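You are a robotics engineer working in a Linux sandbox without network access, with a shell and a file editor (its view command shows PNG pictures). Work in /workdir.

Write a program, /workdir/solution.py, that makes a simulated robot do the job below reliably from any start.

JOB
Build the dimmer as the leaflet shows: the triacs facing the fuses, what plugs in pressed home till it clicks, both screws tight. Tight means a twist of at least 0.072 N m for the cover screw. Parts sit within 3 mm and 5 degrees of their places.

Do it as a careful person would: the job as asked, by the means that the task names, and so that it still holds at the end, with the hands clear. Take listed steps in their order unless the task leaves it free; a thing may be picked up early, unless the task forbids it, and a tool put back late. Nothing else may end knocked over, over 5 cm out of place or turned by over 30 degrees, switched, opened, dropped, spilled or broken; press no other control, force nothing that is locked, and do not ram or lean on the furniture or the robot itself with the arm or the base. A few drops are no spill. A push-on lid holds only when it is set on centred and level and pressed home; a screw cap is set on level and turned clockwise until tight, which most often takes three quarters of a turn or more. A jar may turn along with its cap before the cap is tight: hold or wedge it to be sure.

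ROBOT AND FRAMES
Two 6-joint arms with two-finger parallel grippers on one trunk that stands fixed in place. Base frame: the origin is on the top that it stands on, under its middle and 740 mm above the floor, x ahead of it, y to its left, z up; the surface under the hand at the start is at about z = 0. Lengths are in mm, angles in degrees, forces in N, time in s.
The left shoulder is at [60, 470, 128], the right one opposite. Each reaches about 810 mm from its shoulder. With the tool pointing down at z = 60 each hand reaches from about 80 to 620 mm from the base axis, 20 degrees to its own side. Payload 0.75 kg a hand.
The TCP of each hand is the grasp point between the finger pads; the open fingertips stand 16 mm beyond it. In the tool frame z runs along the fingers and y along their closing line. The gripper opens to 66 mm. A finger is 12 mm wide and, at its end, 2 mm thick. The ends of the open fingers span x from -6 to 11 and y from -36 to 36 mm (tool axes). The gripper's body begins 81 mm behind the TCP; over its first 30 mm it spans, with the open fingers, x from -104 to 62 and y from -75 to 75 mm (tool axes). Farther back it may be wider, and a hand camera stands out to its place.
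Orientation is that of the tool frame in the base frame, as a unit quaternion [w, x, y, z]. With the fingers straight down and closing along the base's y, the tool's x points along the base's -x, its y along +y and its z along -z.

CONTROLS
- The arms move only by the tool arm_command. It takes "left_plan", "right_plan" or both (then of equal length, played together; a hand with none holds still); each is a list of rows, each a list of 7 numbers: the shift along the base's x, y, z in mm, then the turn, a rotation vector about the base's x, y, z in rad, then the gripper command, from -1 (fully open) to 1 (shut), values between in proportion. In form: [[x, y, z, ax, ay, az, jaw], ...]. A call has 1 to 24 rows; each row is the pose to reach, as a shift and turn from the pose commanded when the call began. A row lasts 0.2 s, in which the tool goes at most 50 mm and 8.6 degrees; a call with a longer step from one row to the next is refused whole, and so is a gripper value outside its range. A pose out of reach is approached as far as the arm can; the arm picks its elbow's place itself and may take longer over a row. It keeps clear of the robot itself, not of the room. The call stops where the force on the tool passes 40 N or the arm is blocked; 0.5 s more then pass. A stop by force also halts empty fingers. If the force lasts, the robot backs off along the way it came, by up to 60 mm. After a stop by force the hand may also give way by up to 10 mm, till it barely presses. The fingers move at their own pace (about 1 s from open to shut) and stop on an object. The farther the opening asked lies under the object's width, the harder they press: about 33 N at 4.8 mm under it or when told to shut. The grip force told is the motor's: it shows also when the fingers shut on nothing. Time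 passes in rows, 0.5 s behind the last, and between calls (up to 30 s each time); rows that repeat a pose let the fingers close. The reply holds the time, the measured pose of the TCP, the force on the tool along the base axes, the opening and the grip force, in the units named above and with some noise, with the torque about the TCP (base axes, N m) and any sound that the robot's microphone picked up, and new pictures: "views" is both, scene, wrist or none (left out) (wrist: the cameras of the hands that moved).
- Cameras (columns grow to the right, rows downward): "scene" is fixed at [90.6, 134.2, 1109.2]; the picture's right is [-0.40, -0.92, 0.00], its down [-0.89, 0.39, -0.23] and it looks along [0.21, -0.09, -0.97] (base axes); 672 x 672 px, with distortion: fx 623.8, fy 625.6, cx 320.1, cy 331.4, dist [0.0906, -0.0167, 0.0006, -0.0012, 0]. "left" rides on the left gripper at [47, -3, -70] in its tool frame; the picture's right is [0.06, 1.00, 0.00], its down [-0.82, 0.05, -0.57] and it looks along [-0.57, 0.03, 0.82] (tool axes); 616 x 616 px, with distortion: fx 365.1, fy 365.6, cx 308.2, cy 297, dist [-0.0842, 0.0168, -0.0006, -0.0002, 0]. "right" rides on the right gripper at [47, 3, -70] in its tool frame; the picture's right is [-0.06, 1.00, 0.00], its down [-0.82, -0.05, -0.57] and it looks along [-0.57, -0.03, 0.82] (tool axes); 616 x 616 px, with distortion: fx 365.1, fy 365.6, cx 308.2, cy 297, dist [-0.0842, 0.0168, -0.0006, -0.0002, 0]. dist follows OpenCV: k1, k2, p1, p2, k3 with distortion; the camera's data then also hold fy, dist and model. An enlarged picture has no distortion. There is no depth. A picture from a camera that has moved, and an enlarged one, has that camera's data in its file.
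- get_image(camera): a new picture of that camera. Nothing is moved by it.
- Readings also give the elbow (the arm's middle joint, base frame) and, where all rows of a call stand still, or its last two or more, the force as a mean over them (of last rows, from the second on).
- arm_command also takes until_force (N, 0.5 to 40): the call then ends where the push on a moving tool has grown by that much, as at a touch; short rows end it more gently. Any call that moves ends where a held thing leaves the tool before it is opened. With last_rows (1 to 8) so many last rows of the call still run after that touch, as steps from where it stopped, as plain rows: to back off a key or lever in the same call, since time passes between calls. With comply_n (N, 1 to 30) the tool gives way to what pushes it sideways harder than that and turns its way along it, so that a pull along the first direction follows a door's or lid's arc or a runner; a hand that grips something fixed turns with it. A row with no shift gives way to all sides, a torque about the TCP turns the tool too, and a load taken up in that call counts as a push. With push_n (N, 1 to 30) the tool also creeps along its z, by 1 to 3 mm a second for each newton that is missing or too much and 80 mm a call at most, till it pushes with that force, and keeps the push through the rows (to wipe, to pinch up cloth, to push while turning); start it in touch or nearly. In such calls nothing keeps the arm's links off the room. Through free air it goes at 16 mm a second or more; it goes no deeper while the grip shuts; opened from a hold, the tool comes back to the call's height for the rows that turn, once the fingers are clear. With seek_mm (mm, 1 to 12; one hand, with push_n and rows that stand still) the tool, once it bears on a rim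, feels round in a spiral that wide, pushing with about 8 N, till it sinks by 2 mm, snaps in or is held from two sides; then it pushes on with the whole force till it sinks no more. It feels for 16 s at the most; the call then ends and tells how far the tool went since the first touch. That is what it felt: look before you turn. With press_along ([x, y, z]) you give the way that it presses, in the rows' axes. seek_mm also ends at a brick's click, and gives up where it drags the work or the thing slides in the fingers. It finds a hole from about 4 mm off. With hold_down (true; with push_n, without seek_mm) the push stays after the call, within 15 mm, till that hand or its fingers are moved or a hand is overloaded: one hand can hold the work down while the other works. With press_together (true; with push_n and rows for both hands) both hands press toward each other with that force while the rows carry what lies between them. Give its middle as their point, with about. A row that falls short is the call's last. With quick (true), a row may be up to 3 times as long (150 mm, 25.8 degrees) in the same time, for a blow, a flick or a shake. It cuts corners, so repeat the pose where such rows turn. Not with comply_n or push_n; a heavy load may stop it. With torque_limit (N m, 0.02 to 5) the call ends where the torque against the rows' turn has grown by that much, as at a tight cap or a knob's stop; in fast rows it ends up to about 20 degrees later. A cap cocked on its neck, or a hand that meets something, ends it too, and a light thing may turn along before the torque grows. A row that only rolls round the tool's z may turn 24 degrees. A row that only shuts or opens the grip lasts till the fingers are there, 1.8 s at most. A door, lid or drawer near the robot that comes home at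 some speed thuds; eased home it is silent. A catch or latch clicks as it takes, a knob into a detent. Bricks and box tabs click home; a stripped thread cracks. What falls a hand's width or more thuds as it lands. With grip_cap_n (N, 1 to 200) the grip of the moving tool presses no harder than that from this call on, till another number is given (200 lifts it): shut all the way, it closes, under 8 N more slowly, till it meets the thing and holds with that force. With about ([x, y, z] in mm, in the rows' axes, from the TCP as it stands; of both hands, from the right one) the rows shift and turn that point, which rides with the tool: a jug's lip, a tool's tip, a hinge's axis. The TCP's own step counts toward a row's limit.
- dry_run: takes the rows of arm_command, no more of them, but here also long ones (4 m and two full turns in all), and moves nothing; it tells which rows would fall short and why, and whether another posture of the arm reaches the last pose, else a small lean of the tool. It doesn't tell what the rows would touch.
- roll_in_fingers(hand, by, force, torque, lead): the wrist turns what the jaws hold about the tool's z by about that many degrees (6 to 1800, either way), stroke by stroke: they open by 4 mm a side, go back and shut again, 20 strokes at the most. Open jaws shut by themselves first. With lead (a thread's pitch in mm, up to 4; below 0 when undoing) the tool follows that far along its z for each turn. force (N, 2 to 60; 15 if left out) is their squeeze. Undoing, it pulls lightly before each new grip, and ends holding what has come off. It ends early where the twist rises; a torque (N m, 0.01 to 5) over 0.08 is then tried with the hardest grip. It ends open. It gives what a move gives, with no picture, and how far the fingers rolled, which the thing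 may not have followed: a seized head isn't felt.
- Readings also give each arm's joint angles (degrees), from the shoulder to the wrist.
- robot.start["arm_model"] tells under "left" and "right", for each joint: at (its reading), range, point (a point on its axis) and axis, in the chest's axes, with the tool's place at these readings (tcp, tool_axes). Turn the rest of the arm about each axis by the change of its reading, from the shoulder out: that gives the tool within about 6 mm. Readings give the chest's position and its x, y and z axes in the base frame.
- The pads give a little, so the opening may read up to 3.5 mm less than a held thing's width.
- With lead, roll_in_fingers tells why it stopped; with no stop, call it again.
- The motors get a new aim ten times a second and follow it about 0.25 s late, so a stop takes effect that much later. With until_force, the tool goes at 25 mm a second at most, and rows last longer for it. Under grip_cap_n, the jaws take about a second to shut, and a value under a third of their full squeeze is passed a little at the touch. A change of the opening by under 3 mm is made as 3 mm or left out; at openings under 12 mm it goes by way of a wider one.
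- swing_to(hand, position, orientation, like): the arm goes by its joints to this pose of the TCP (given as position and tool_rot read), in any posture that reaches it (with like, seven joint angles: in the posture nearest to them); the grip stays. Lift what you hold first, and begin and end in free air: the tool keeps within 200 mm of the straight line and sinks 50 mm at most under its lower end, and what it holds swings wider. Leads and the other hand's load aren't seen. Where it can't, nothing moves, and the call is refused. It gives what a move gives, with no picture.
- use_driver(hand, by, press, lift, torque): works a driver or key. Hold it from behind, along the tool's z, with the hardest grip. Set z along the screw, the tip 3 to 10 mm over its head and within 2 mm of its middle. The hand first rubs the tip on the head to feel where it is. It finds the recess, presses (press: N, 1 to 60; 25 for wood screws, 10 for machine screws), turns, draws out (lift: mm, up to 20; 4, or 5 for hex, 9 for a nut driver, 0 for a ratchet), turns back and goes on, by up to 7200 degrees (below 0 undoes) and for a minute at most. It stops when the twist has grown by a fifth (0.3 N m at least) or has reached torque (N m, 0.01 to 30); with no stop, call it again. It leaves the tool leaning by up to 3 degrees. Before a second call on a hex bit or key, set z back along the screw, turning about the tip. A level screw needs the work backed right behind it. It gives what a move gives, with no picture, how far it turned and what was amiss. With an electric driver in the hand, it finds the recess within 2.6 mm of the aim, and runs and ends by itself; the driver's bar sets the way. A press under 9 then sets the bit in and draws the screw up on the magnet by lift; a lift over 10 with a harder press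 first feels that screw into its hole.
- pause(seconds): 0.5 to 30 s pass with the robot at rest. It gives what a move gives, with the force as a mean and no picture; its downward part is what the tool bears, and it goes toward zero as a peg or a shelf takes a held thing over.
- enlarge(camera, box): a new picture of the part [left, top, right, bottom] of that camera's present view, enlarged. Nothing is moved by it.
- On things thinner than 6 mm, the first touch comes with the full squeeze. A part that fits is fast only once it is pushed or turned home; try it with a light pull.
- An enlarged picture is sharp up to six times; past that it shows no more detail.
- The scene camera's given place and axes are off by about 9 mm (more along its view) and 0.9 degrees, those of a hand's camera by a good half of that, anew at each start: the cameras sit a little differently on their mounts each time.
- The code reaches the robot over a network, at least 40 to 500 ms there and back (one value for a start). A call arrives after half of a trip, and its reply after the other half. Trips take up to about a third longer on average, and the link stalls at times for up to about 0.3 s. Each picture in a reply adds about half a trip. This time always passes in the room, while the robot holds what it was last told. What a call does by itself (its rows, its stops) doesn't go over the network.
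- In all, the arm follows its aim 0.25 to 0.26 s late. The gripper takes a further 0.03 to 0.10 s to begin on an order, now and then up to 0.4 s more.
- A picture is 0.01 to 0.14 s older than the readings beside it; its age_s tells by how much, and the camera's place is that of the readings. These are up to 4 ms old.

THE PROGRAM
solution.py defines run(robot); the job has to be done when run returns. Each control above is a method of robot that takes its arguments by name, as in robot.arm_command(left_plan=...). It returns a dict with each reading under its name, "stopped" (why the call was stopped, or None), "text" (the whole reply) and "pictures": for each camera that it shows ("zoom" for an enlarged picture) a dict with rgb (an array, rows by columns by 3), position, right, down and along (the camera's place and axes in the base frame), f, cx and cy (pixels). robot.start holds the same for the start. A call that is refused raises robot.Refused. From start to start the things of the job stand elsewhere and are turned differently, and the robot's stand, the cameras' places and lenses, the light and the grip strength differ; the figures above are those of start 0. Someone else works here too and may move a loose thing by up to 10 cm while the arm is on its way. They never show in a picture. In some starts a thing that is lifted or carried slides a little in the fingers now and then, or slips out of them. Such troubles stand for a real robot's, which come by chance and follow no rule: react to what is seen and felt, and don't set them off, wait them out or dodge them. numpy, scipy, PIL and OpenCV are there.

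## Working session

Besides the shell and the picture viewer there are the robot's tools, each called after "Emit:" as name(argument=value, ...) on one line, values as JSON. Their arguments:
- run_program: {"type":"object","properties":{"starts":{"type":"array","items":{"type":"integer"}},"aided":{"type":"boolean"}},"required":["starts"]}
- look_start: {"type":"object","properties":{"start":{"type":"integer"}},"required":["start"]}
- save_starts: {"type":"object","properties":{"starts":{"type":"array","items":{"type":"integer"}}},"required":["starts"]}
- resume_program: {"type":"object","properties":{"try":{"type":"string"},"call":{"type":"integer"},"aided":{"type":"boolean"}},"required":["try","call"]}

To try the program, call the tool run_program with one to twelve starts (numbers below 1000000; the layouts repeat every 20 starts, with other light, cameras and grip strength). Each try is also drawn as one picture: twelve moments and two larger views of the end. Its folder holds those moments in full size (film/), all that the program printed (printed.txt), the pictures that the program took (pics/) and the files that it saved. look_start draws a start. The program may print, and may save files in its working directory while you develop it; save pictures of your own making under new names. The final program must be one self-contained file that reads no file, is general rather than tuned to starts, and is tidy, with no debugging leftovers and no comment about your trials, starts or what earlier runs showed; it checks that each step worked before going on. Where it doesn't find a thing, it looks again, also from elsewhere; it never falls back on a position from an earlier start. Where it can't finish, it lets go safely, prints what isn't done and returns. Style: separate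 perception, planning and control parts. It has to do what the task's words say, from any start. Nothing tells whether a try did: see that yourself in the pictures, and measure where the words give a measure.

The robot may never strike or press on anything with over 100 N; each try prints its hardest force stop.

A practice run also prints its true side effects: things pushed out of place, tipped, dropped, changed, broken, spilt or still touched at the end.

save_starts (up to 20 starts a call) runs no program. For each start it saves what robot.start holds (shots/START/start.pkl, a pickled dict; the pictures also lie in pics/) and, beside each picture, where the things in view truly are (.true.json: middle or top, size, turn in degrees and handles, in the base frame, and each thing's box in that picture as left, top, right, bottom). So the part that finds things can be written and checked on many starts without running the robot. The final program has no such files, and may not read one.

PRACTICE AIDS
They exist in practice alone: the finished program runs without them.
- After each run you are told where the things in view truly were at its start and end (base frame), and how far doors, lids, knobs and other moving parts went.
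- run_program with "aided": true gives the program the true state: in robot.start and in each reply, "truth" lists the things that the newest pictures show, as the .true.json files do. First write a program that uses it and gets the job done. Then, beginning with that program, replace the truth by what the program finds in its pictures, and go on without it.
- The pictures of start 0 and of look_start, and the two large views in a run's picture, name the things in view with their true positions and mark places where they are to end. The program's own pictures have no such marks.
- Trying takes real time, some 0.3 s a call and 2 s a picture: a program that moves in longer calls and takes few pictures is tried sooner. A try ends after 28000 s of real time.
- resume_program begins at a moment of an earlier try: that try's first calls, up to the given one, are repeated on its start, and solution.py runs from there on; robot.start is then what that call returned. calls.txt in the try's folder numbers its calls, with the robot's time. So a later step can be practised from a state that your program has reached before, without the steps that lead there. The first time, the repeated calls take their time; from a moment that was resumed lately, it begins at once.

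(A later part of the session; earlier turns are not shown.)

```bash
cd /workdir && ls && cp -r src bak/src_$(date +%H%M) && time ./py exp/t_dry.py 0 052_start115 2>&1 | tail -5
```

```text
all_src.py
bak
build
cfg.json
exp
fin
lg
mosaic.py
pics
py
res
runs
shots
solution.py
src
start0
052_start115 0 moves 30 rows 4600 299 asked 0 39s
real	0m39.813s
user	0m37.656s
sys	0m1.386s
```

```bash
cd /workdir && cat src/n_job.py
```

```text
# ======================================================================================
# The job
# ======================================================================================

TRIES = 10
MISHAPS = (Trouble, ArithmeticError, LookupError, TypeError, ValueError, cv2.error)  # a poor view can upset a fit


class Builder(Fitter):
    """Goes through the leaflet step by step, and starts a step afresh where it goes wrong."""

    def __init__(self, robot):
        super().__init__(robot)
        self.seats = leaflet()

    def steps(self):
        """What is to be done, in order: words for it, the action and what it is done to."""
        steps = [("find the parts", self.survey)]
        for seat in self.seats:
            steps.append((f"fit the {seat.kind.name}", self.fill, seat))
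        screws = [seat for seat in self.seats if seat.kind is SCREW]
        knobs = sum(seat.kind is KNOB for seat in self.seats)
        steps[-knobs:-knobs] = [*(("run the screw down", self.screw_in, seat) for seat in screws),
                                *(("tighten the screw", self.screw_tight, seat) for seat in screws),
                                ("put the screwdriver back", self.return_driver)]
        return steps

    def survey(self):
        self.world.things = [self.find_base()]
        self.left.calibration.sightings.clear()
        self.calibrate(self.left, self.world.things[0], 7)
        self.world.take_stock(self.sweep(), unusual=False)
        if any(map(self.world.missing, STOCK)):
            self.world.take_stock(self.sweep(95))

    def last_place(self):
        return (self.handled or self.world.topmost()).pose[:3, 3]

    def engage(self, arm):
        """Clears the table for one arm; says whether that arm was ready to work."""
        self.park(arm.partner)
        if len(arm.calibration.sightings) >= 3:
            return True
        self.calibrate(arm, (self.world.loose(BOARD) or [self.world.topmost()])[0], 6)
        return False

    def choose(self, seat, goal):
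        """The thing to go into a seat and the next move for it, or else a move for the holder that it lies on."""
        if not self.world.loose(seat.kind):
            self.park(self.right)
        things = sorted(self.search(seat.kind, self.last_place()),
                        key=lambda thing: (thing is not self.handled, round(tilt(thing.kind, thing.pose, goal) / 45)))
        for bold, thing in itertools.product((False, True), things):
            planner = Planner(self.world, (self.left, self.right), thing, bold)
            if move := planner.next_move(seat, goal):
                return thing, thing, move
            for holder in () if self.dragged else self.world.all_of(HOLDER):
                if gap(thing.pose, holder.pose)[0] < 35 and (move := planner.drag(holder, seat, goal)):
                    return thing, holder, move
            if bold and (move := planner.rough_move(seat, goal)):
                return thing, thing, move
        self.handled = things[0]
        self.world.doubt(things[0])
        raise Trouble(f"there is no way to take the {seat.kind.name}")

    def fill(self, seat):
        """Brings a thing into a seat, setting it down on the way where it has to be turned or handed on."""
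        carrier = self.world.all_of(seat.carrier)[0]
        for _ in range(12):
            if seat.thing is not None:
                return
            self.handled, thing, move = self.choose(seat, carrier.pose @ seat.pose)
            arm = move.arm
            P('MOVE', arm.side, thing.kind.name, thing.pose[:3, 3], 'cost', round(move.cost), 'lean', round(lean_of(thing.pose @ inverse(move.hold))), round(lean_of(move.target @ inverse(move.hold))), move.final or move.target[:3, 3]) #dev
            if not self.engage(arm):
                continue
            if thing.kind is HOLDER:
                self.drag(thing, self.handled, move)
                continue
            if move.final and thing.kind in LARGE:
                place = inverse(carrier.pose) @ move.target
                self.hover(arm, moved(move.target @ inverse(move.hold), 50 * UP))
                move = move._replace(target=self.measure_carrier(arm.look(), carrier) @ place)
            if self.take(thing, move):
                arm.rise(20)
                if move.final:
                    self.insert(move, seat, carrier)
                    seat.thing = thing
                else:
                    self.set_down(move)
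        raise Trouble(f"the {seat.kind.name} does not get to its seat")

    def screw_in(self, seat):
        """Runs a screw down, and once more if a look shows that it has not followed the fingers."""
        self.fill(seat)
        self.handled = seat.thing
        self.run_down(seat)
        seat.height = self.see_screw(seat) or 0.0
        if seat.height > 2.5:
            self.run_down(seat)

    def screw_tight(self, seat):
        if self.left.load is None:
            self.take_driver(self.last_place())
        self.tighten(seat)

    def return_driver(self):
        """Lays the screwdriver down, and sees that it lies where it did."""
        for _ in range(3):
            if self.left.load is not None:
                self.put_back(self.left)
            self.world.take_stock(self.views_of([self.driver_home[:2, 3]]))
            pose = self.search(DRIVER, self.last_place())[0].pose
            P('  driver lies', gap(pose, self.driver_home)[0], angle_between(pose[:3, 2], self.driver_home[:3, 2])) #dev
            if gap(pose, self.driver_home)[0] < 35 and angle_between(pose[:3, 2], self.driver_home[:3, 2]) < 20:
                return
            self.take_driver(self.last_place())
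        raise Trouble("the screwdriver is not back in its place")

    def free(self, arm):
        """Gets a hand clear and empty."""
        if arm.load is None:
            arm.grip(max(arm.wanted_opening, arm.opening + 8))
        if arm.pose[2, 3] < 200:
            arm.rise(35)
        if arm.load is not None and arm.opening < 1:
            P('  dropped', arm.load.kind.name) #dev
            self.world.things.remove(arm.load)
            arm.load.ride(None)
            arm.load = None
        if arm.load is not None:
            self.put_back(arm)

    def recover(self, seat=None):
        """After trouble: empties the hands, then looks again at the dimmer and at where the work was."""
        self.free(self.right)
        self.free(self.left)
        self.park(self.right)
        if len(self.left.calibration.sightings) >= 3:
            dimmer = self.world.topmost()
            views = self.views_of([self.last_place()[:2], dimmer.pose[:2, 3]])
            for view in views[1:]:
                with contextlib.suppress(Trouble):
                    self.measure_carrier(view, dimmer, (8, 100))
            if seat is not None and seat.kind is SCREW:
                self.review_screw(seat)
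            self.world.take_stock(views)

    def attempt(self, words, action, *arguments):
        """Does one step; says whether it got done."""
        self.world.tried.clear()
        for tries in range(TRIES):
            try:
                if tries:
                    self.recover(*arguments)
                action(*arguments)
                return True
            except MISHAPS as trouble:
                print(f"Could not {words} yet: {trouble}.")
                P('TROUBLE', words, trouble, '' if isinstance(trouble, Trouble) else traceback.format_exc()) #dev
        return False

    def build(self):
        steps = self.steps()
        while steps and self.attempt(*steps[0]):
            steps.pop(0)
        for arm in (self.right, self.left):
            for action in (self.free, self.let_go, self.park):
                with contextlib.suppress(*MISHAPS):
                    action(arm)
        print("Not done: " + ", ".join(words for words, *_ in steps) + "." if steps else "The dimmer is built.")


def run(robot):
    Builder(robot).build()
```

```bash
cd /workdir && cat res fin && ./res - 0 "" && wc -l solution.py && python3 -m py_compile solution.py
```

```text
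#!/bin/bash
# ./res RUNDIR CALL SEATS  -> cfg + build
cd /workdir; echo "{\"ck\":\"$1/ck_$2.pkl\",\"seats\":[$3]}" > cfg.json; [ "$1" = - ] && echo "{\"seats\":[$3]}" > cfg.json; ./build exp/harness.py exp/${4:-go}.py
#!/bin/bash
# ./fin [out] -> tidy file
cd /workdir; out=${1:-solution.py}
for f in src/[a-z]_*.py; do grep -v '#dev$' $f | python3 -c "import sys; print(sys.stdin.read().strip('\n')+'\n\n')"; done | python3 -c "import sys; sys.stdout.write(sys.stdin.read().rstrip('\n')+'\n')" > $out
python3 -m pyflakes $out; python3 -c "import ast;ast.parse(open('$out').read())"; awk 'length>120{print length": "$0}' $out; wc -l $out
2701 solution.py
```

Emit:
run_program(starts=[300,301,302,303,304,306,310,313,315,317,318,319])

```text
start 300: the program ran to its end; ended at 1733 s after 787 calls; force stops 0; side effects: none; picture: runs/061_start300/film.png
truly, at the start (base frame, mm): dimmer board middle [445.0, -14.0, 31.0], turned 86.0 degrees; ring choke middle [222.0, 264.0, 7.0], turned -60.0 degrees; ring choke middle [210.0, 330.0, 7.0], turned -109.0 degrees; dimmer cover middle [462.0, 466.0, 41.0], turned -88.0 degrees; cartridge fuse middle [310.0, 454.0, 11.0], turned -84.0 degrees; triac module middle [217.0, 506.0, 9.0], turned -43.0 degrees; yellow capacitor middle [203.0, 120.0, 6.0], turned 137.0 degrees; terminal block middle [150.0, 230.0, 7.0], turned 82.0 degrees; black knob middle [282.0, -33.0, 9.0], turned 52.0 degrees; cover screw middle [398.0, 347.0, 3.0], turned 127.0 degrees; cartridge fuse middle [354.0, 459.0, 11.0], turned -84.0 degrees; triac module middle [329.0, 383.0, 9.0], turned -122.0 degrees; yellow capacitor middle [495.0, 327.0, 6.0], turned -44.0 degrees; terminal block middle [126.0, 61.0, 7.0], turned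 -120.0 degrees; black knob middle [299.0, 58.0, 9.0], turned -83.0 degrees; cover screw middle [484.0, 275.0, 3.0], turned 21.0 degrees
truly, at the end (base frame, mm): dimmer board middle [370.0, 215.0, 47.0], turned -90.0 degrees; dimmer cover middle [370.0, 214.0, 48.0], turned -90.0 degrees; terminal block middle [283.0, 262.0, 19.0], turned -90.0 degrees; black knob middle [320.0, 262.0, 73.0], turned 130.0 degrees; cover screw middle [370.0, 295.0, 57.0], turned 112.0 degrees; terminal block middle [283.0, 168.0, 19.0], turned -90.0 degrees; black knob middle [321.0, 168.0, 73.0], turned 10.0 degrees; cover screw middle [370.0, 135.0, 57.0], turned 123.0 degrees; triac test rig middle [375.0, -500.0, 30.0], turned -90.0 degrees; fuse rest middle [332.0, 457.0, 5.0], turned -83.0 degrees; green plug middle [280.0, -343.0, 6.0], turned -90.0 degrees; green lead middle [378.0, -324.0, 3.0]; green plug middle [280.0, -305.0, 6.0], turned -90.0 degrees; blue plug middle [280.0, -266.0, 6.0], turned -90.0 degrees; blue lead middle [378.0, -247.0, 3.0]; blue plug middle [280.0, -228.0, 6.0], turned -90.0 degrees
The dimmer is built.

start 301: the program ran to its end; ended at 2670 s after 987 calls; force stops 0; side effects: none; picture: runs/061_start301/film.png
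truly, at the start (base frame, mm): dimmer board middle [496.0, -35.0, 31.0], turned -100.0 degrees; ring choke middle [362.0, 445.0, 7.0], turned 19.0 degrees; ring choke middle [200.0, 325.0, 7.0], turned -94.0 degrees; dimmer cover middle [471.0, 458.0, 41.0], turned -93.0 degrees; cartridge fuse middle [195.0, 506.0, 11.0], turned -90.0 degrees; triac module middle [195.0, 418.0, 9.0], turned -17.0 degrees; yellow capacitor middle [293.0, -78.0, 6.0], turned -26.0 degrees; terminal block middle [273.0, 24.0, 7.0], turned 66.0 degrees; black knob middle [192.0, 196.0, 9.0], turned -23.0 degrees; cover screw middle [383.0, 74.0, 3.0], turned 28.0 degrees; cartridge fuse middle [239.0, 506.0, 11.0], turned -90.0 degrees; triac module middle [192.0, 266.0, 9.0], turned -40.0 degrees; yellow capacitor middle [68.0, -76.0, 6.0], turned 10.0 degrees; terminal block middle [226.0, 100.0, 7.0], turned -112.0 degrees; black knob middle [373.0, -8.0, 9.0], turned -11.0 degrees; cover screw middle [467.0, 306.0, 3.0], turned 156.0 degrees
truly, at the end (base frame, mm): dimmer board middle [369.0, 216.0, 47.0], turned -89.0 degrees; dimmer cover middle [369.0, 216.0, 48.0], turned -89.0 degrees; terminal block middle [282.0, 169.0, 19.0], turned -89.0 degrees; black knob middle [318.0, 263.0, 73.0], turned -174.0 degrees; cover screw middle [368.0, 297.0, 57.0], turned 62.0 degrees; terminal block middle [281.0, 263.0, 19.0], turned -90.0 degrees; black knob middle [320.0, 169.0, 73.0], turned 31.0 degrees; cover screw middle [370.0, 137.0, 57.0], turned 89.0 degrees; triac test rig middle [375.0, -500.0, 30.0], turned -90.0 degrees; fuse rest middle [247.0, 512.0, 5.0], turned -90.0 degrees; green plug middle [280.0, -343.0, 6.0], turned -90.0 degrees; green lead middle [378.0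, -324.0, 3.0]; green plug middle [280.0, -305.0, 6.0], turned -90.0 degrees; blue plug middle [280.0, -266.0, 6.0], turned -90.0 degrees; blue lead middle [378.0, -247.0, 3.0]; blue plug middle [280.0, -228.0, 6.0], turned -90.0 degrees
Could not 2 fit the fuse yet: the fuse does not click.
Could not 2 fit the fuse yet: the fuse is not in the hand as it should be.
Could not 2 fit the fuse yet: the fuse is not where it was.
The dimmer is built.

start 302: the program ran to its end; ended at 1084 s after 457 calls; force stops 0; side effects: none; picture: runs/061_start302/film.png
truly, at the start (base frame, mm): dimmer board middle [476.0, -68.0, 31.0], turned -104.0 degrees; ring choke middle [373.0, 377.0, 7.0], turned -168.0 degrees; ring choke middle [389.0, 462.0, 7.0], turned 20.0 degrees; dimmer cover middle [495.0, 397.0, 41.0], turned -90.0 degrees; cartridge fuse middle [189.0, 463.0, 11.0], turned -125.0 degrees; triac module middle [157.0, 138.0, 9.0], turned 73.0 degrees; yellow capacitor middle [176.0, 43.0, 6.0], turned -86.0 degrees; terminal block middle [226.0, 154.0, 7.0], turned -49.0 degrees; black knob middle [338.0, -20.0, 9.0], turned 170.0 degrees; cover screw middle [301.0, -10.0, 3.0], turned 30.0 degrees; cartridge fuse middle [226.0, 438.0, 11.0], turned -125.0 degrees; triac module middle [240.0, 26.0, 9.0], turned -113.0 degrees; yellow capacitor middle [196.0, 221.0, 6.0], turned 4.0 degrees; terminal block middle [224.0, 94.0, 7.0], turned 31.0 degrees; black knob middle [151.0, -96.0, 9.0], turned 164.0 degrees; cover screw middle [368.0, 303.0, 3.0], turned -147.0 degrees
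truly, at the end (base frame, mm): dimmer board middle [291.0, 118.0, 46.0], turned 98.0 degrees; ring choke middle [373.0, 377.0, 7.0], turned -168.0 degrees; ring choke middle [389.0, 462.0, 7.0], turned 20.0 degrees; dimmer cover middle [495.0, 397.0, 41.0], turned -90.0 degrees; cartridge fuse middle [12.0, 139.0, 5.0], turned 64.0 degrees; triac module middle [157.0, 138.0, 9.0], turned 73.0 degrees; yellow capacitor middle [176.0, 43.0, 6.0], turned -86.0 degrees; terminal block middle [205.0, 157.0, 7.0], turned -67.0 degrees; black knob middle [338.0, -20.0, 9.0], turned 170.0 degrees; cover screw middle [301.0, -10.0, 3.0], turned 30.0 degrees; cartridge fuse middle [320.0, 74.0, 27.0], turned 99.0 degrees; triac module middle [219.0, 26.0, 9.0], turned -104.0 degrees; yellow capacitor middle [196.0, 221.0, 6.0], turned 4.0 degrees; terminal block middle [207.0, 94.0, 7.0], turned 27.0 degrees; black knob middle [151.0, -96.0, 9.0], turned 164.0 degrees; cover screw middle [368.0, 303.0, 3.0], turned -147.0 degrees
Could not 2 fit the fuse yet: the fuse has slid too far in the fingers to be pressed in.
Could not 3 fit the fuse yet: the fuse does not click.
Could not 3 fit the fuse yet: the board is not where it was.
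Could not 3 fit the fuse yet: the board is not where it was.
Could not 3 fit the fuse yet: the board is not where it was.
Could not 3 fit the fuse yet: the board is not where it was.
Could not 3 fit the fuse yet: the fuse is not where it was.
Could not 3 fit the fuse yet: the fuse has slid too far in the fingers to be pressed in.
Could not 3 fit the fuse yet: the board is not where it was.
Could not 3 fit the fuse yet: the board is not where it was.
Could not 3 fit the fuse yet: the board is not where it was.
Not done: 3 fit the fuse, 4 fit the choke, 5 fit the choke, 6 fit the capacitor, 7 fit the capacitor, 8 fit the relay, 9 fit the triac, 10 fit the triac, 11 fit the terminal block, 12 fit the terminal block, 13 fit the cover, 14 fit the screw, 15 fit the screw, 16 run the screw down, 17 run the screw down, 18 tighten the screw, 19 tighten the screw, 20 put the screwdriver back, 21 fit the knob, 22 fit the knob.

start 303: the program ran to its end; ended at 2141 s after 903 calls; force stops 0; side effects: none; picture: runs/061_start303/film.png
truly, at the start (base frame, mm): dimmer board middle [433.0, 9.0, 31.0], turned -180.0 degrees; ring choke middle [226.0, 225.0, 7.0], turned 87.0 degrees; ring choke middle [266.0, 361.0, 7.0], turned -111.0 degrees; dimmer cover middle [495.0, 447.0, 41.0], turned -90.0 degrees; cartridge fuse middle [285.0, 494.0, 11.0], turned -69.0 degrees; triac module middle [329.0, 433.0, 9.0], turned -58.0 degrees; yellow capacitor middle [238.0, 306.0, 6.0], turned 85.0 degrees; terminal block middle [143.0, 153.0, 7.0], turned -36.0 degrees; black knob middle [120.0, 49.0, 9.0], turned -82.0 degrees; cover screw middle [200.0, 163.0, 3.0], turned 167.0 degrees; cartridge fuse middle [326.0, 510.0, 11.0], turned -69.0 degrees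; triac module middle [268.0, 425.0, 9.0], turned -147.0 degrees; yellow capacitor middle [270.0, 6.0, 6.0], turned -47.0 degrees; terminal block middle [351.0, -111.0, 7.0], turned 24.0 degrees; black knob middle [217.0, 115.0, 9.0], turned 84.0 degrees; cover screw middle [514.0, -144.0, 3.0], turned -41.0 degrees
truly, at the end (base frame, mm): dimmer board middle [370.0, 216.0, 47.0], turned -90.0 degrees; dimmer cover middle [370.0, 215.0, 48.0], turned -90.0 degrees; terminal block middle [283.0, 168.0, 19.0], turned -90.0 degrees; black knob middle [320.0, 262.0, 73.0], turned 63.0 degrees; cover screw middle [369.0, 296.0, 57.0], turned 142.0 degrees; terminal block middle [282.0, 262.0, 19.0], turned -90.0 degrees; black knob middle [320.0, 168.0, 73.0], turned 139.0 degrees; cover screw middle [370.0, 136.0, 57.0], turned -175.0 degrees; triac test rig middle [375.0, -500.0, 30.0], turned -90.0 degrees; fuse rest middle [304.0, 502.0, 5.0], turned -69.0 degrees; green plug middle [280.0, -343.0, 6.0], turned -90.0 degrees; green lead middle [378.0, -324.0, 3.0]; green plug middle [280.0, -305.0, 6.0], turned -90.0 degrees; blue plug middle [280.0, -266.0, 6.0], turned -90.0 degrees; blue lead middle [378.0, -247.0, 3.0]; blue plug middle [280.0, -228.0, 6.0], turned -90.0 degrees
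Could not 15 fit the screw yet: the screw does not go in.
The dimmer is built.

start 304: the program ran to its end; ended at 1976 s after 850 calls; force stops 0; side effects: none; picture: runs/061_start304/film.png
truly, at the start (base frame, mm): dimmer board middle [490.0, -27.0, 31.0], turned -92.0 degrees; ring choke middle [312.0, 409.0, 7.0], turned -157.0 degrees; ring choke middle [233.0, 271.0, 7.0], turned -6.0 degrees; dimmer cover middle [518.0, 476.0, 41.0], turned -88.0 degrees; cartridge fuse middle [365.0, 435.0, 11.0], turned -106.0 degrees; triac module middle [210.0, 510.0, 9.0], turned 180.0 degrees; yellow capacitor middle [162.0, 250.0, 6.0], turned -131.0 degrees; terminal block middle [343.0, -74.0, 7.0], turned -97.0 degrees; black knob middle [370.0, -13.0, 9.0], turned 127.0 degrees; cover screw middle [498.0, 319.0, 3.0], turned 18.0 degrees; cartridge fuse middle [407.0, 423.0, 11.0], turned -106.0 degrees; triac module middle [252.0, 71.0, 9.0], turned -115.0 degrees; yellow capacitor middle [89.0, -21.0, 6.0], turned -112.0 degrees; terminal block middle [289.0, -20.0, 7.0], turned -45.0 degrees; black knob middle [482.0, 110.0, 9.0], turned 12.0 degrees; cover screw middle [341.0, 54.0, 3.0], turned -132.0 degrees
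truly, at the end (base frame, mm): dimmer cover middle [370.0, 216.0, 48.0], turned -90.0 degrees; terminal block middle [282.0, 169.0, 19.0], turned -90.0 degrees; black knob middle [320.0, 169.0, 73.0], turned 174.0 degrees; cover screw middle [369.0, 136.0, 57.0], turned 170.0 degrees; terminal block middle [282.0, 263.0, 19.0], turned -90.0 degrees; black knob middle [320.0, 263.0, 73.0], turned 56.0 degrees; cover screw middle [369.0, 296.0, 57.0], turned 138.0 degrees; triac test rig middle [375.0, -500.0, 30.0], turned -90.0 degrees; fuse rest middle [385.0, 430.0, 5.0], turned -106.0 degrees; green plug middle [280.0, -343.0, 6.0], turned -90.0 degrees; green lead middle [378.0, -324.0, 3.0]; green plug middle [280.0, -305.0, 6.0], turned -90.0 degrees; red thumb nut middle [403.0, 730.0, 51.0], turned -90.0 degrees; blue plug middle [280.0, -266.0, 6.0], turned -90.0 degrees; blue lead middle [378.0, -247.0, 3.0]; scrap tray middle [235.0, 695.0, 11.0], turned -90.0 degrees
The dimmer is built.

start 306: the program ran to its end; ended at 1921 s after 866 calls; force stops 0; side effects: none; picture: runs/061_start306/film.png
truly, at the start (base frame, mm): dimmer board middle [476.0, -38.0, 31.0], turned -2.0 degrees; ring choke middle [216.0, 250.0, 7.0], turned 174.0 degrees; ring choke middle [195.0, 458.0, 7.0], turned 51.0 degrees; dimmer cover middle [491.0, 442.0, 41.0], turned -93.0 degrees; cartridge fuse middle [300.0, 421.0, 11.0], turned -107.0 degrees; triac module middle [330.0, 552.0, 9.0], turned -21.0 degrees; yellow capacitor middle [119.0, 135.0, 6.0], turned -152.0 degrees; terminal block middle [412.0, 62.0, 7.0], turned -120.0 degrees; black knob middle [171.0, 214.0, 9.0], turned 107.0 degrees; cover screw middle [368.0,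 347.0, 3.0], turned -161.0 degrees; cartridge fuse middle [342.0, 408.0, 11.0], turned -107.0 degrees; triac module middle [281.0, 50.0, 9.0], turned -38.0 degrees; yellow capacitor middle [201.0, -137.0, 6.0], turned 145.0 degrees; terminal block middle [279.0, -57.0, 7.0], turned 47.0 degrees; black knob middle [221.0, -79.0, 9.0], turned 79.0 degrees; cover screw middle [310.0, 353.0, 3.0], turned 110.0 degrees
truly, at the end (base frame, mm): dimmer cover middle [370.0, 215.0, 48.0], turned -90.0 degrees; terminal block middle [282.0, 262.0, 19.0], turned -90.0 degrees; black knob middle [320.0, 168.0, 73.0], turned -8.0 degrees; cover screw middle [370.0, 135.0, 57.0], turned 153.0 degrees; terminal block middle [282.0, 168.0, 19.0], turned -90.0 degrees; black knob middle [319.0, 262.0, 73.0], turned -149.0 degrees; triac test rig middle [375.0, -500.0, 30.0], turned -90.0 degrees; fuse rest middle [321.0, 415.0, 5.0], turned -107.0 degrees; green plug middle [280.0, -343.0, 6.0], turned -90.0 degrees; green lead middle [378.0, -324.0, 3.0]; green plug middle [280.0, -305.0, 6.0], turned -90.0 degrees; red thumb nut middle [403.0, 730.0, 51.0], turned -90.0 degrees; blue plug middle [280.0, -266.0, 6.0], turned -90.0 degrees; blue lead middle [378.0, -247.0, 3.0]; scrap tray middle [235.0, 695.0, 11.0], turned -90.0 degrees; blue plug middle [280.0, -228.0, 6.0], turned -90.0 degrees
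Could not 6 fit the capacitor yet: the capacitor is not where it was.
Could not 15 fit the screw yet: the screw is not where it was.
The dimmer is built.

start 310: the program ran to its end; ended at 2164 s after 992 calls; force stops 0; side effects: none; picture: runs/061_start310/film.png
truly, at the start (base frame, mm): dimmer board middle [452.0, -46.0, 31.0], turned -86.0 degrees; ring choke middle [352.0, 436.0, 7.0], turned -148.0 degrees; ring choke middle [235.0, 312.0, 7.0], turned 60.0 degrees; dimmer cover middle [491.0, 445.0, 41.0], turned -94.0 degrees; cartridge fuse middle [301.0, 490.0, 11.0], turned -74.0 degrees; triac module middle [149.0, 305.0, 9.0], turned -77.0 degrees; yellow capacitor middle [179.0, 9.0, 6.0], turned 174.0 degrees; terminal block middle [294.0, 75.0, 7.0], turned -59.0 degrees; black knob middle [316.0, 1.0, 9.0], turned 162.0 degrees; cover screw middle [380.0, 353.0, 3.0], turned 25.0 degrees; cartridge fuse middle [344.0, 501.0, 11.0], turned -74.0 degrees; triac module middle [250.0, 483.0, 9.0], turned -1.0 degrees; yellow capacitor middle [592.0, 4.0, 6.0], turned -40.0 degrees; terminal block middle [502.0, 99.0, 7.0], turned -70.0 degrees; black knob middle [111.0, -116.0, 9.0], turned 32.0 degrees; cover screw middle [166.0, 118.0, 3.0], turned 104.0 degrees
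truly, at the end (base frame, mm): dimmer cover middle [370.0, 215.0, 48.0], turned -90.0 degrees; terminal block middle [283.0, 168.0, 19.0], turned -90.0 degrees; black knob middle [320.0, 168.0, 73.0], turned 58.0 degrees; cover screw middle [370.0, 135.0, 57.0], turned 135.0 degrees; terminal block middle [283.0, 262.0, 19.0], turned -90.0 degrees; black knob middle [321.0, 262.0, 73.0], turned 79.0 degrees; cover screw middle [370.0, 295.0, 57.0], turned 116.0 degrees; triac test rig middle [375.0, -500.0, 30.0], turned -90.0 degrees; fuse rest middle [323.0, 496.0, 5.0], turned -75.0 degrees; green plug middle [280.0, -343.0, 6.0], turned -90.0 degrees; green lead middle [378.0, -324.0, 3.0]; green plug middle [280.0, -305.0, 6.0], turned -90.0 degrees; blue plug middle [280.0, -266.0, 6.0], turned -90.0 degrees; red thumb nut middle [403.0, 730.0, 51.0], turned -90.0 degrees; blue lead middle [378.0, -247.0, 3.0]; scrap tray middle [235.0, 695.0, 11.0], turned -90.0 degrees
Could not 9 fit the triac yet: the triac has slid too far in the fingers to be pressed in.
Could not 10 fit the triac yet: the triac is not where it was.
Could not 10 fit the triac yet: the triac does not click.
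Could not 10 fit the triac yet: the triac is not where it was.
Could not 18 tighten the screw yet: the screwdriver is askew in the fingers.
The dimmer is built.

start 313: the program ran to its end; ended at 2217 s after 947 calls; force stops 0; side effects: none; picture: runs/061_start313/film.png
truly, at the start (base frame, mm): dimmer board middle [490.0, -3.0, 31.0], turned -98.0 degrees; ring choke middle [232.0, 60.0, 7.0], turned -173.0 degrees; ring choke middle [260.0, 407.0, 7.0], turned -12.0 degrees; dimmer cover middle [495.0, 459.0, 41.0], turned -90.0 degrees; cartridge fuse middle [270.0, 502.0, 11.0], turned -125.0 degrees; triac module middle [332.0, 557.0, 9.0], turned 89.0 degrees; yellow capacitor middle [88.0, -29.0, 6.0], turned -129.0 degrees; terminal block middle [270.0, -37.0, 7.0], turned -86.0 degrees; black knob middle [323.0, 24.0, 9.0], turned 138.0 degrees; cover screw middle [237.0, 111.0, 3.0], turned 158.0 degrees; cartridge fuse middle [306.0, 477.0, 11.0], turned -125.0 degrees; triac module middle [388.0, 427.0, 9.0], turned 180.0 degrees; yellow capacitor middle [474.0, 130.0, 6.0], turned 172.0 degrees; terminal block middle [299.0, -88.0, 7.0], turned 173.0 degrees; black knob middle [78.0, 122.0, 9.0], turned 105.0 degrees; cover screw middle [235.0, 368.0, 3.0], turned 133.0 degrees
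truly, at the end (base frame, mm): dimmer cover middle [370.0, 215.0, 48.0], turned -90.0 degrees; terminal block middle [283.0, 168.0, 19.0], turned -90.0 degrees; black knob middle [320.0, 168.0, 73.0], turned 99.0 degrees; cover screw middle [370.0, 136.0, 57.0], turned -25.0 degrees; terminal block middle [282.0, 262.0, 19.0], turned -90.0 degrees; black knob middle [319.0, 262.0, 73.0], turned 4.0 degrees; cover screw middle [369.0, 296.0, 57.0], turned 25.0 degrees; triac test rig middle [375.0, -500.0, 30.0], turned -90.0 degrees; fuse rest middle [285.0, 491.0, 5.0], turned -125.0 degrees; green plug middle [280.0, -343.0, 6.0], turned -90.0 degrees; green lead middle [378.0, -324.0, 3.0]; green plug middle [280.0, -305.0, 6.0], turned -90.0 degrees; blue plug middle [280.0, -266.0, 6.0], turned -90.0 degrees; red thumb nut middle [403.0, 730.0, 51.0], turned -90.0 degrees; blue lead middle [378.0, -247.0, 3.0]; blue plug middle [280.0, -228.0, 6.0], turned -90.0 degrees
Could not 14 fit the screw yet: the screw does not go in.
Could not 15 fit the screw yet: the screw is not where it was.
The dimmer is built.

start 315: the program ran to its end; ended at 2093 s after 955 calls; force stops 0; side effects: none; picture: runs/061_start315/film.png
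truly, at the start (base frame, mm): dimmer board middle [454.0, -123.0, 31.0], turned -2.0 degrees; ring choke middle [118.0, 150.0, 7.0], turned 155.0 degrees; ring choke middle [228.0, 326.0, 7.0], turned -53.0 degrees; dimmer cover middle [422.0, 416.0, 41.0], turned -178.0 degrees; cartridge fuse middle [227.0, 445.0, 11.0], turned -85.0 degrees; triac module middle [259.0, 381.0, 9.0], turned -130.0 degrees; yellow capacitor middle [286.0, -26.0, 6.0], turned -111.0 degrees; terminal block middle [152.0, 34.0, 7.0], turned 3.0 degrees; black knob middle [72.0, 97.0, 9.0], turned -25.0 degrees; cover screw middle [269.0, 296.0, 3.0], turned 114.0 degrees; cartridge fuse middle [271.0, 449.0, 11.0], turned -85.0 degrees; triac module middle [174.0, 312.0, 9.0], turned 13.0 degrees; yellow capacitor middle [151.0, 97.0, 6.0], turned 173.0 degrees; terminal block middle [401.0, -2.0, 7.0], turned 41.0 degrees; black knob middle [160.0, -122.0, 9.0], turned -17.0 degrees; cover screw middle [215.0, -8.0, 3.0], turned 116.0 degrees
truly, at the end (base frame, mm): dimmer cover middle [320.0, 165.0, 48.0], turned -90.0 degrees; terminal block middle [233.0, 212.0, 19.0], turned -90.0 degrees; black knob middle [271.0, 212.0, 73.0], turned -177.0 degrees; cover screw middle [320.0, 85.0, 57.0], turned -177.0 degrees; terminal block middle [233.0, 118.0, 19.0], turned -90.0 degrees; black knob middle [271.0, 118.0, 73.0], turned 143.0 degrees; cover screw middle [320.0, 245.0, 57.0], turned -56.0 degrees; triac test rig middle [325.0, -550.0, 30.0], turned -90.0 degrees; fuse rest middle [247.0, 447.0, 5.0], turned -86.0 degrees; green lead middle [328.0, -374.0, 3.0]; green plug middle [230.0, -393.0, 6.0], turned -90.0 degrees; green plug middle [230.0, -355.0, 6.0],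 turned -90.0 degrees; blue lead middle [328.0, -297.0, 3.0]; blue plug middle [230.0, -316.0, 6.0], turned -90.0 degrees; blue plug middle [230.0, -278.0, 6.0], turned -90.0 degrees; wiring chart middle [624.0, -550.0, 133.0], turned -90.0 degrees
Could not 12 fit the terminal block yet: the terminal block has slid too far in the fingers to be pressed in.
Could not 12 fit the terminal block yet: the base is not where it was.
Could not 12 fit the terminal block yet: the base is not where it was.
The dimmer is built.

start 317: the program ran to its end; ended at 2207 s after 881 calls; force stops 0; side effects: none; picture: runs/061_start317/film.png
truly, at the start (base frame, mm): dimmer board middle [421.0, -96.0, 31.0], turned -93.0 degrees; ring choke middle [337.0, 312.0, 7.0], turned 159.0 degrees; ring choke middle [292.0, 375.0, 7.0], turned 69.0 degrees; dimmer cover middle [445.0, 397.0, 41.0], turned -90.0 degrees; cartridge fuse middle [179.0, 451.0, 11.0], turned -67.0 degrees; triac module middle [168.0, 295.0, 9.0], turned 158.0 degrees; yellow capacitor middle [128.0, -72.0, 6.0], turned 93.0 degrees; terminal block middle [130.0, 44.0, 7.0], turned 16.0 degrees; black knob middle [176.0, 212.0, 9.0], turned -54.0 degrees; cover screw middle [190.0, 48.0, 3.0], turned -67.0 degrees; cartridge fuse middle [220.0, 468.0, 11.0], turned -67.0 degrees; triac module middle [256.0, 298.0, 9.0], turned 122.0 degrees; yellow capacitor middle [174.0, 142.0, 6.0], turned -157.0 degrees; terminal block middle [289.0, -74.0, 7.0], turned -82.0 degrees; black knob middle [437.0, 80.0, 9.0], turned 4.0 degrees; cover screw middle [333.0, -80.0, 3.0], turned 33.0 degrees
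truly, at the end (base frame, mm): dimmer cover middle [319.0, 165.0, 48.0], turned -90.0 degrees; terminal block middle [232.0, 212.0, 19.0], turned -90.0 degrees; black knob middle [269.0, 212.0, 73.0], turned -175.0 degrees; cover screw middle [319.0, 245.0, 57.0], turned 106.0 degrees; terminal block middle [232.0, 118.0, 19.0], turned -90.0 degrees; black knob middle [270.0, 118.0, 73.0], turned 127.0 degrees; cover screw middle [319.0, 85.0, 57.0], turned 79.0 degrees; triac test rig middle [325.0, -550.0, 30.0], turned -90.0 degrees; fuse rest middle [233.0, 456.0, 5.0], turned -67.0 degrees; green lead middle [328.0, -374.0, 3.0]; green plug middle [230.0, -393.0, 6.0], turned -90.0 degrees; red thumb nut middle [353.0, 680.0, 51.0], turned -90.0 degrees; green plug middle [230.0, -355.0, 6.0], turned -90.0 degrees; blue lead middle [328.0, -297.0, 3.0]; blue plug middle [230.0, -316.0, 6.0], turned -90.0 degrees; blue plug middle [230.0, -278.0, 6.0], turned -90.0 degrees
Could not 8 fit the relay yet: the relay is not where it was.
Could not 12 fit the terminal block yet: the terminal block is not where it was.
The dimmer is built.

start 318: the program ran to its end; ended at 1955 s after 804 calls; force stops 0; side effects: none; picture: runs/061_start318/film.png
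truly, at the start (base frame, mm): dimmer board middle [503.0, -1.0, 31.0], turned -88.0 degrees; ring choke middle [228.0, 280.0, 7.0], turned 126.0 degrees; ring choke middle [273.0, 369.0, 7.0], turned 144.0 degrees; dimmer cover middle [469.0, 456.0, 41.0], turned -71.0 degrees; cartridge fuse middle [263.0, 468.0, 11.0], turned -87.0 degrees; triac module middle [191.0, 214.0, 9.0], turned -58.0 degrees; yellow capacitor middle [205.0, 8.0, 6.0], turned 150.0 degrees; terminal block middle [277.0, -108.0, 7.0], turned 109.0 degrees; black knob middle [132.0, 203.0, 9.0], turned -8.0 degrees; cover screw middle [367.0, 53.0, 3.0], turned 139.0 degrees; cartridge fuse middle [307.0, 471.0, 11.0], turned -87.0 degrees; triac module middle [122.0, 277.0, 9.0], turned -80.0 degrees; yellow capacitor middle [344.0, -12.0, 6.0], turned 113.0 degrees; terminal block middle [121.0, -9.0, 7.0], turned -30.0 degrees; black knob middle [252.0, 69.0, 9.0], turned 139.0 degrees; cover screw middle [293.0, 70.0, 3.0], turned 154.0 degrees
truly, at the end (base frame, mm): dimmer cover middle [370.0, 215.0, 48.0], turned -90.0 degrees; terminal block middle [283.0, 168.0, 19.0], turned -90.0 degrees; black knob middle [320.0, 168.0, 73.0], turned 5.0 degrees; cover screw middle [370.0, 135.0, 57.0], turned -44.0 degrees; terminal block middle [283.0, 262.0, 19.0], turned -90.0 degrees; black knob middle [320.0, 262.0, 73.0], turned 177.0 degrees; cover screw middle [370.0, 295.0, 57.0], turned -98.0 degrees; triac test rig middle [375.0, -500.0, 30.0], turned -90.0 degrees; fuse rest middle [284.0, 470.0, 5.0], turned -87.0 degrees; green plug middle [280.0, -343.0, 6.0], turned -90.0 degrees; green lead middle [378.0, -324.0, 3.0]; green plug middle [280.0, -305.0, 6.0], turned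 -90.0 degrees; blue plug middle [280.0, -266.0, 6.0], turned -90.0 degrees; blue lead middle [378.0, -247.0, 3.0]; scrap tray middle [235.0, 695.0, 11.0], turned -90.0 degrees; blue plug middle [280.0, -228.0, 6.0], turned -90.0 degrees
Could not 15 fit the screw yet: the screw is not where it was.
The dimmer is built.

start 319: the program ran to its end; ended at 2178 s after 972 calls; force stops 0; side effects: none; picture: runs/061_start319/film.png
truly, at the start (base frame, mm): dimmer board middle [438.0, -37.0, 31.0], turned -178.0 degrees; ring choke middle [312.0, 415.0, 7.0], turned -162.0 degrees; ring choke middle [218.0, 319.0, 7.0], turned -12.0 degrees; dimmer cover middle [445.0, 397.0, 41.0], turned -90.0 degrees; cartridge fuse middle [283.0, 472.0, 11.0], turned -64.0 degrees; triac module middle [89.0, 336.0, 9.0], turned -62.0 degrees; yellow capacitor middle [169.0, 125.0, 6.0], turned 131.0 degrees; terminal block middle [158.0, 297.0, 7.0], turned 71.0 degrees; black knob middle [120.0, -84.0, 9.0], turned 3.0 degrees; cover screw middle [220.0, -25.0, 3.0], turned -155.0 degrees; cartridge fuse middle [323.0, 492.0, 11.0], turned -64.0 degrees; triac module middle [334.0, 344.0, 9.0], turned 179.0 degrees; yellow capacitor middle [300.0, -126.0, 6.0], turned -79.0 degrees; terminal block middle [138.0, 241.0, 7.0], turned -12.0 degrees; black knob middle [230.0, 21.0, 9.0], turned 41.0 degrees; cover screw middle [296.0, -16.0, 3.0], turned 98.0 degrees
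truly, at the end (base frame, mm): dimmer board middle [320.0, 166.0, 47.0], turned -90.0 degrees; dimmer cover middle [320.0, 165.0, 48.0], turned -90.0 degrees; terminal block middle [233.0, 118.0, 19.0], turned -90.0 degrees; black knob middle [270.0, 213.0, 73.0], turned -158.0 degrees; cover screw middle [319.0, 246.0, 57.0], turned 133.0 degrees; terminal block middle [232.0, 212.0, 19.0], turned -90.0 degrees; black knob middle [269.0, 119.0, 73.0], turned 62.0 degrees; cover screw middle [320.0, 86.0, 57.0], turned 144.0 degrees; triac test rig middle [325.0, -550.0, 30.0], turned -90.0 degrees; fuse rest middle [303.0, 482.0, 5.0], turned -64.0 degrees; green lead middle [328.0, -374.0, 3.0]; green plug middle [230.0, -393.0, 6.0], turned -90.0 degrees; red thumb nut middle [353.0, 680.0, 51.0], turned -90.0 degrees; green plug middle [230.0, -355.0, 6.0], turned -90.0 degrees; blue plug middle [230.0, -316.0, 6.0], turned -90.0 degrees; blue lead middle [328.0, -297.0, 3.0]
Could not 9 fit the triac yet: the triac is not where it was.
Could not 15 fit the screw yet: the screw does not go in.
The dimmer is built.
```

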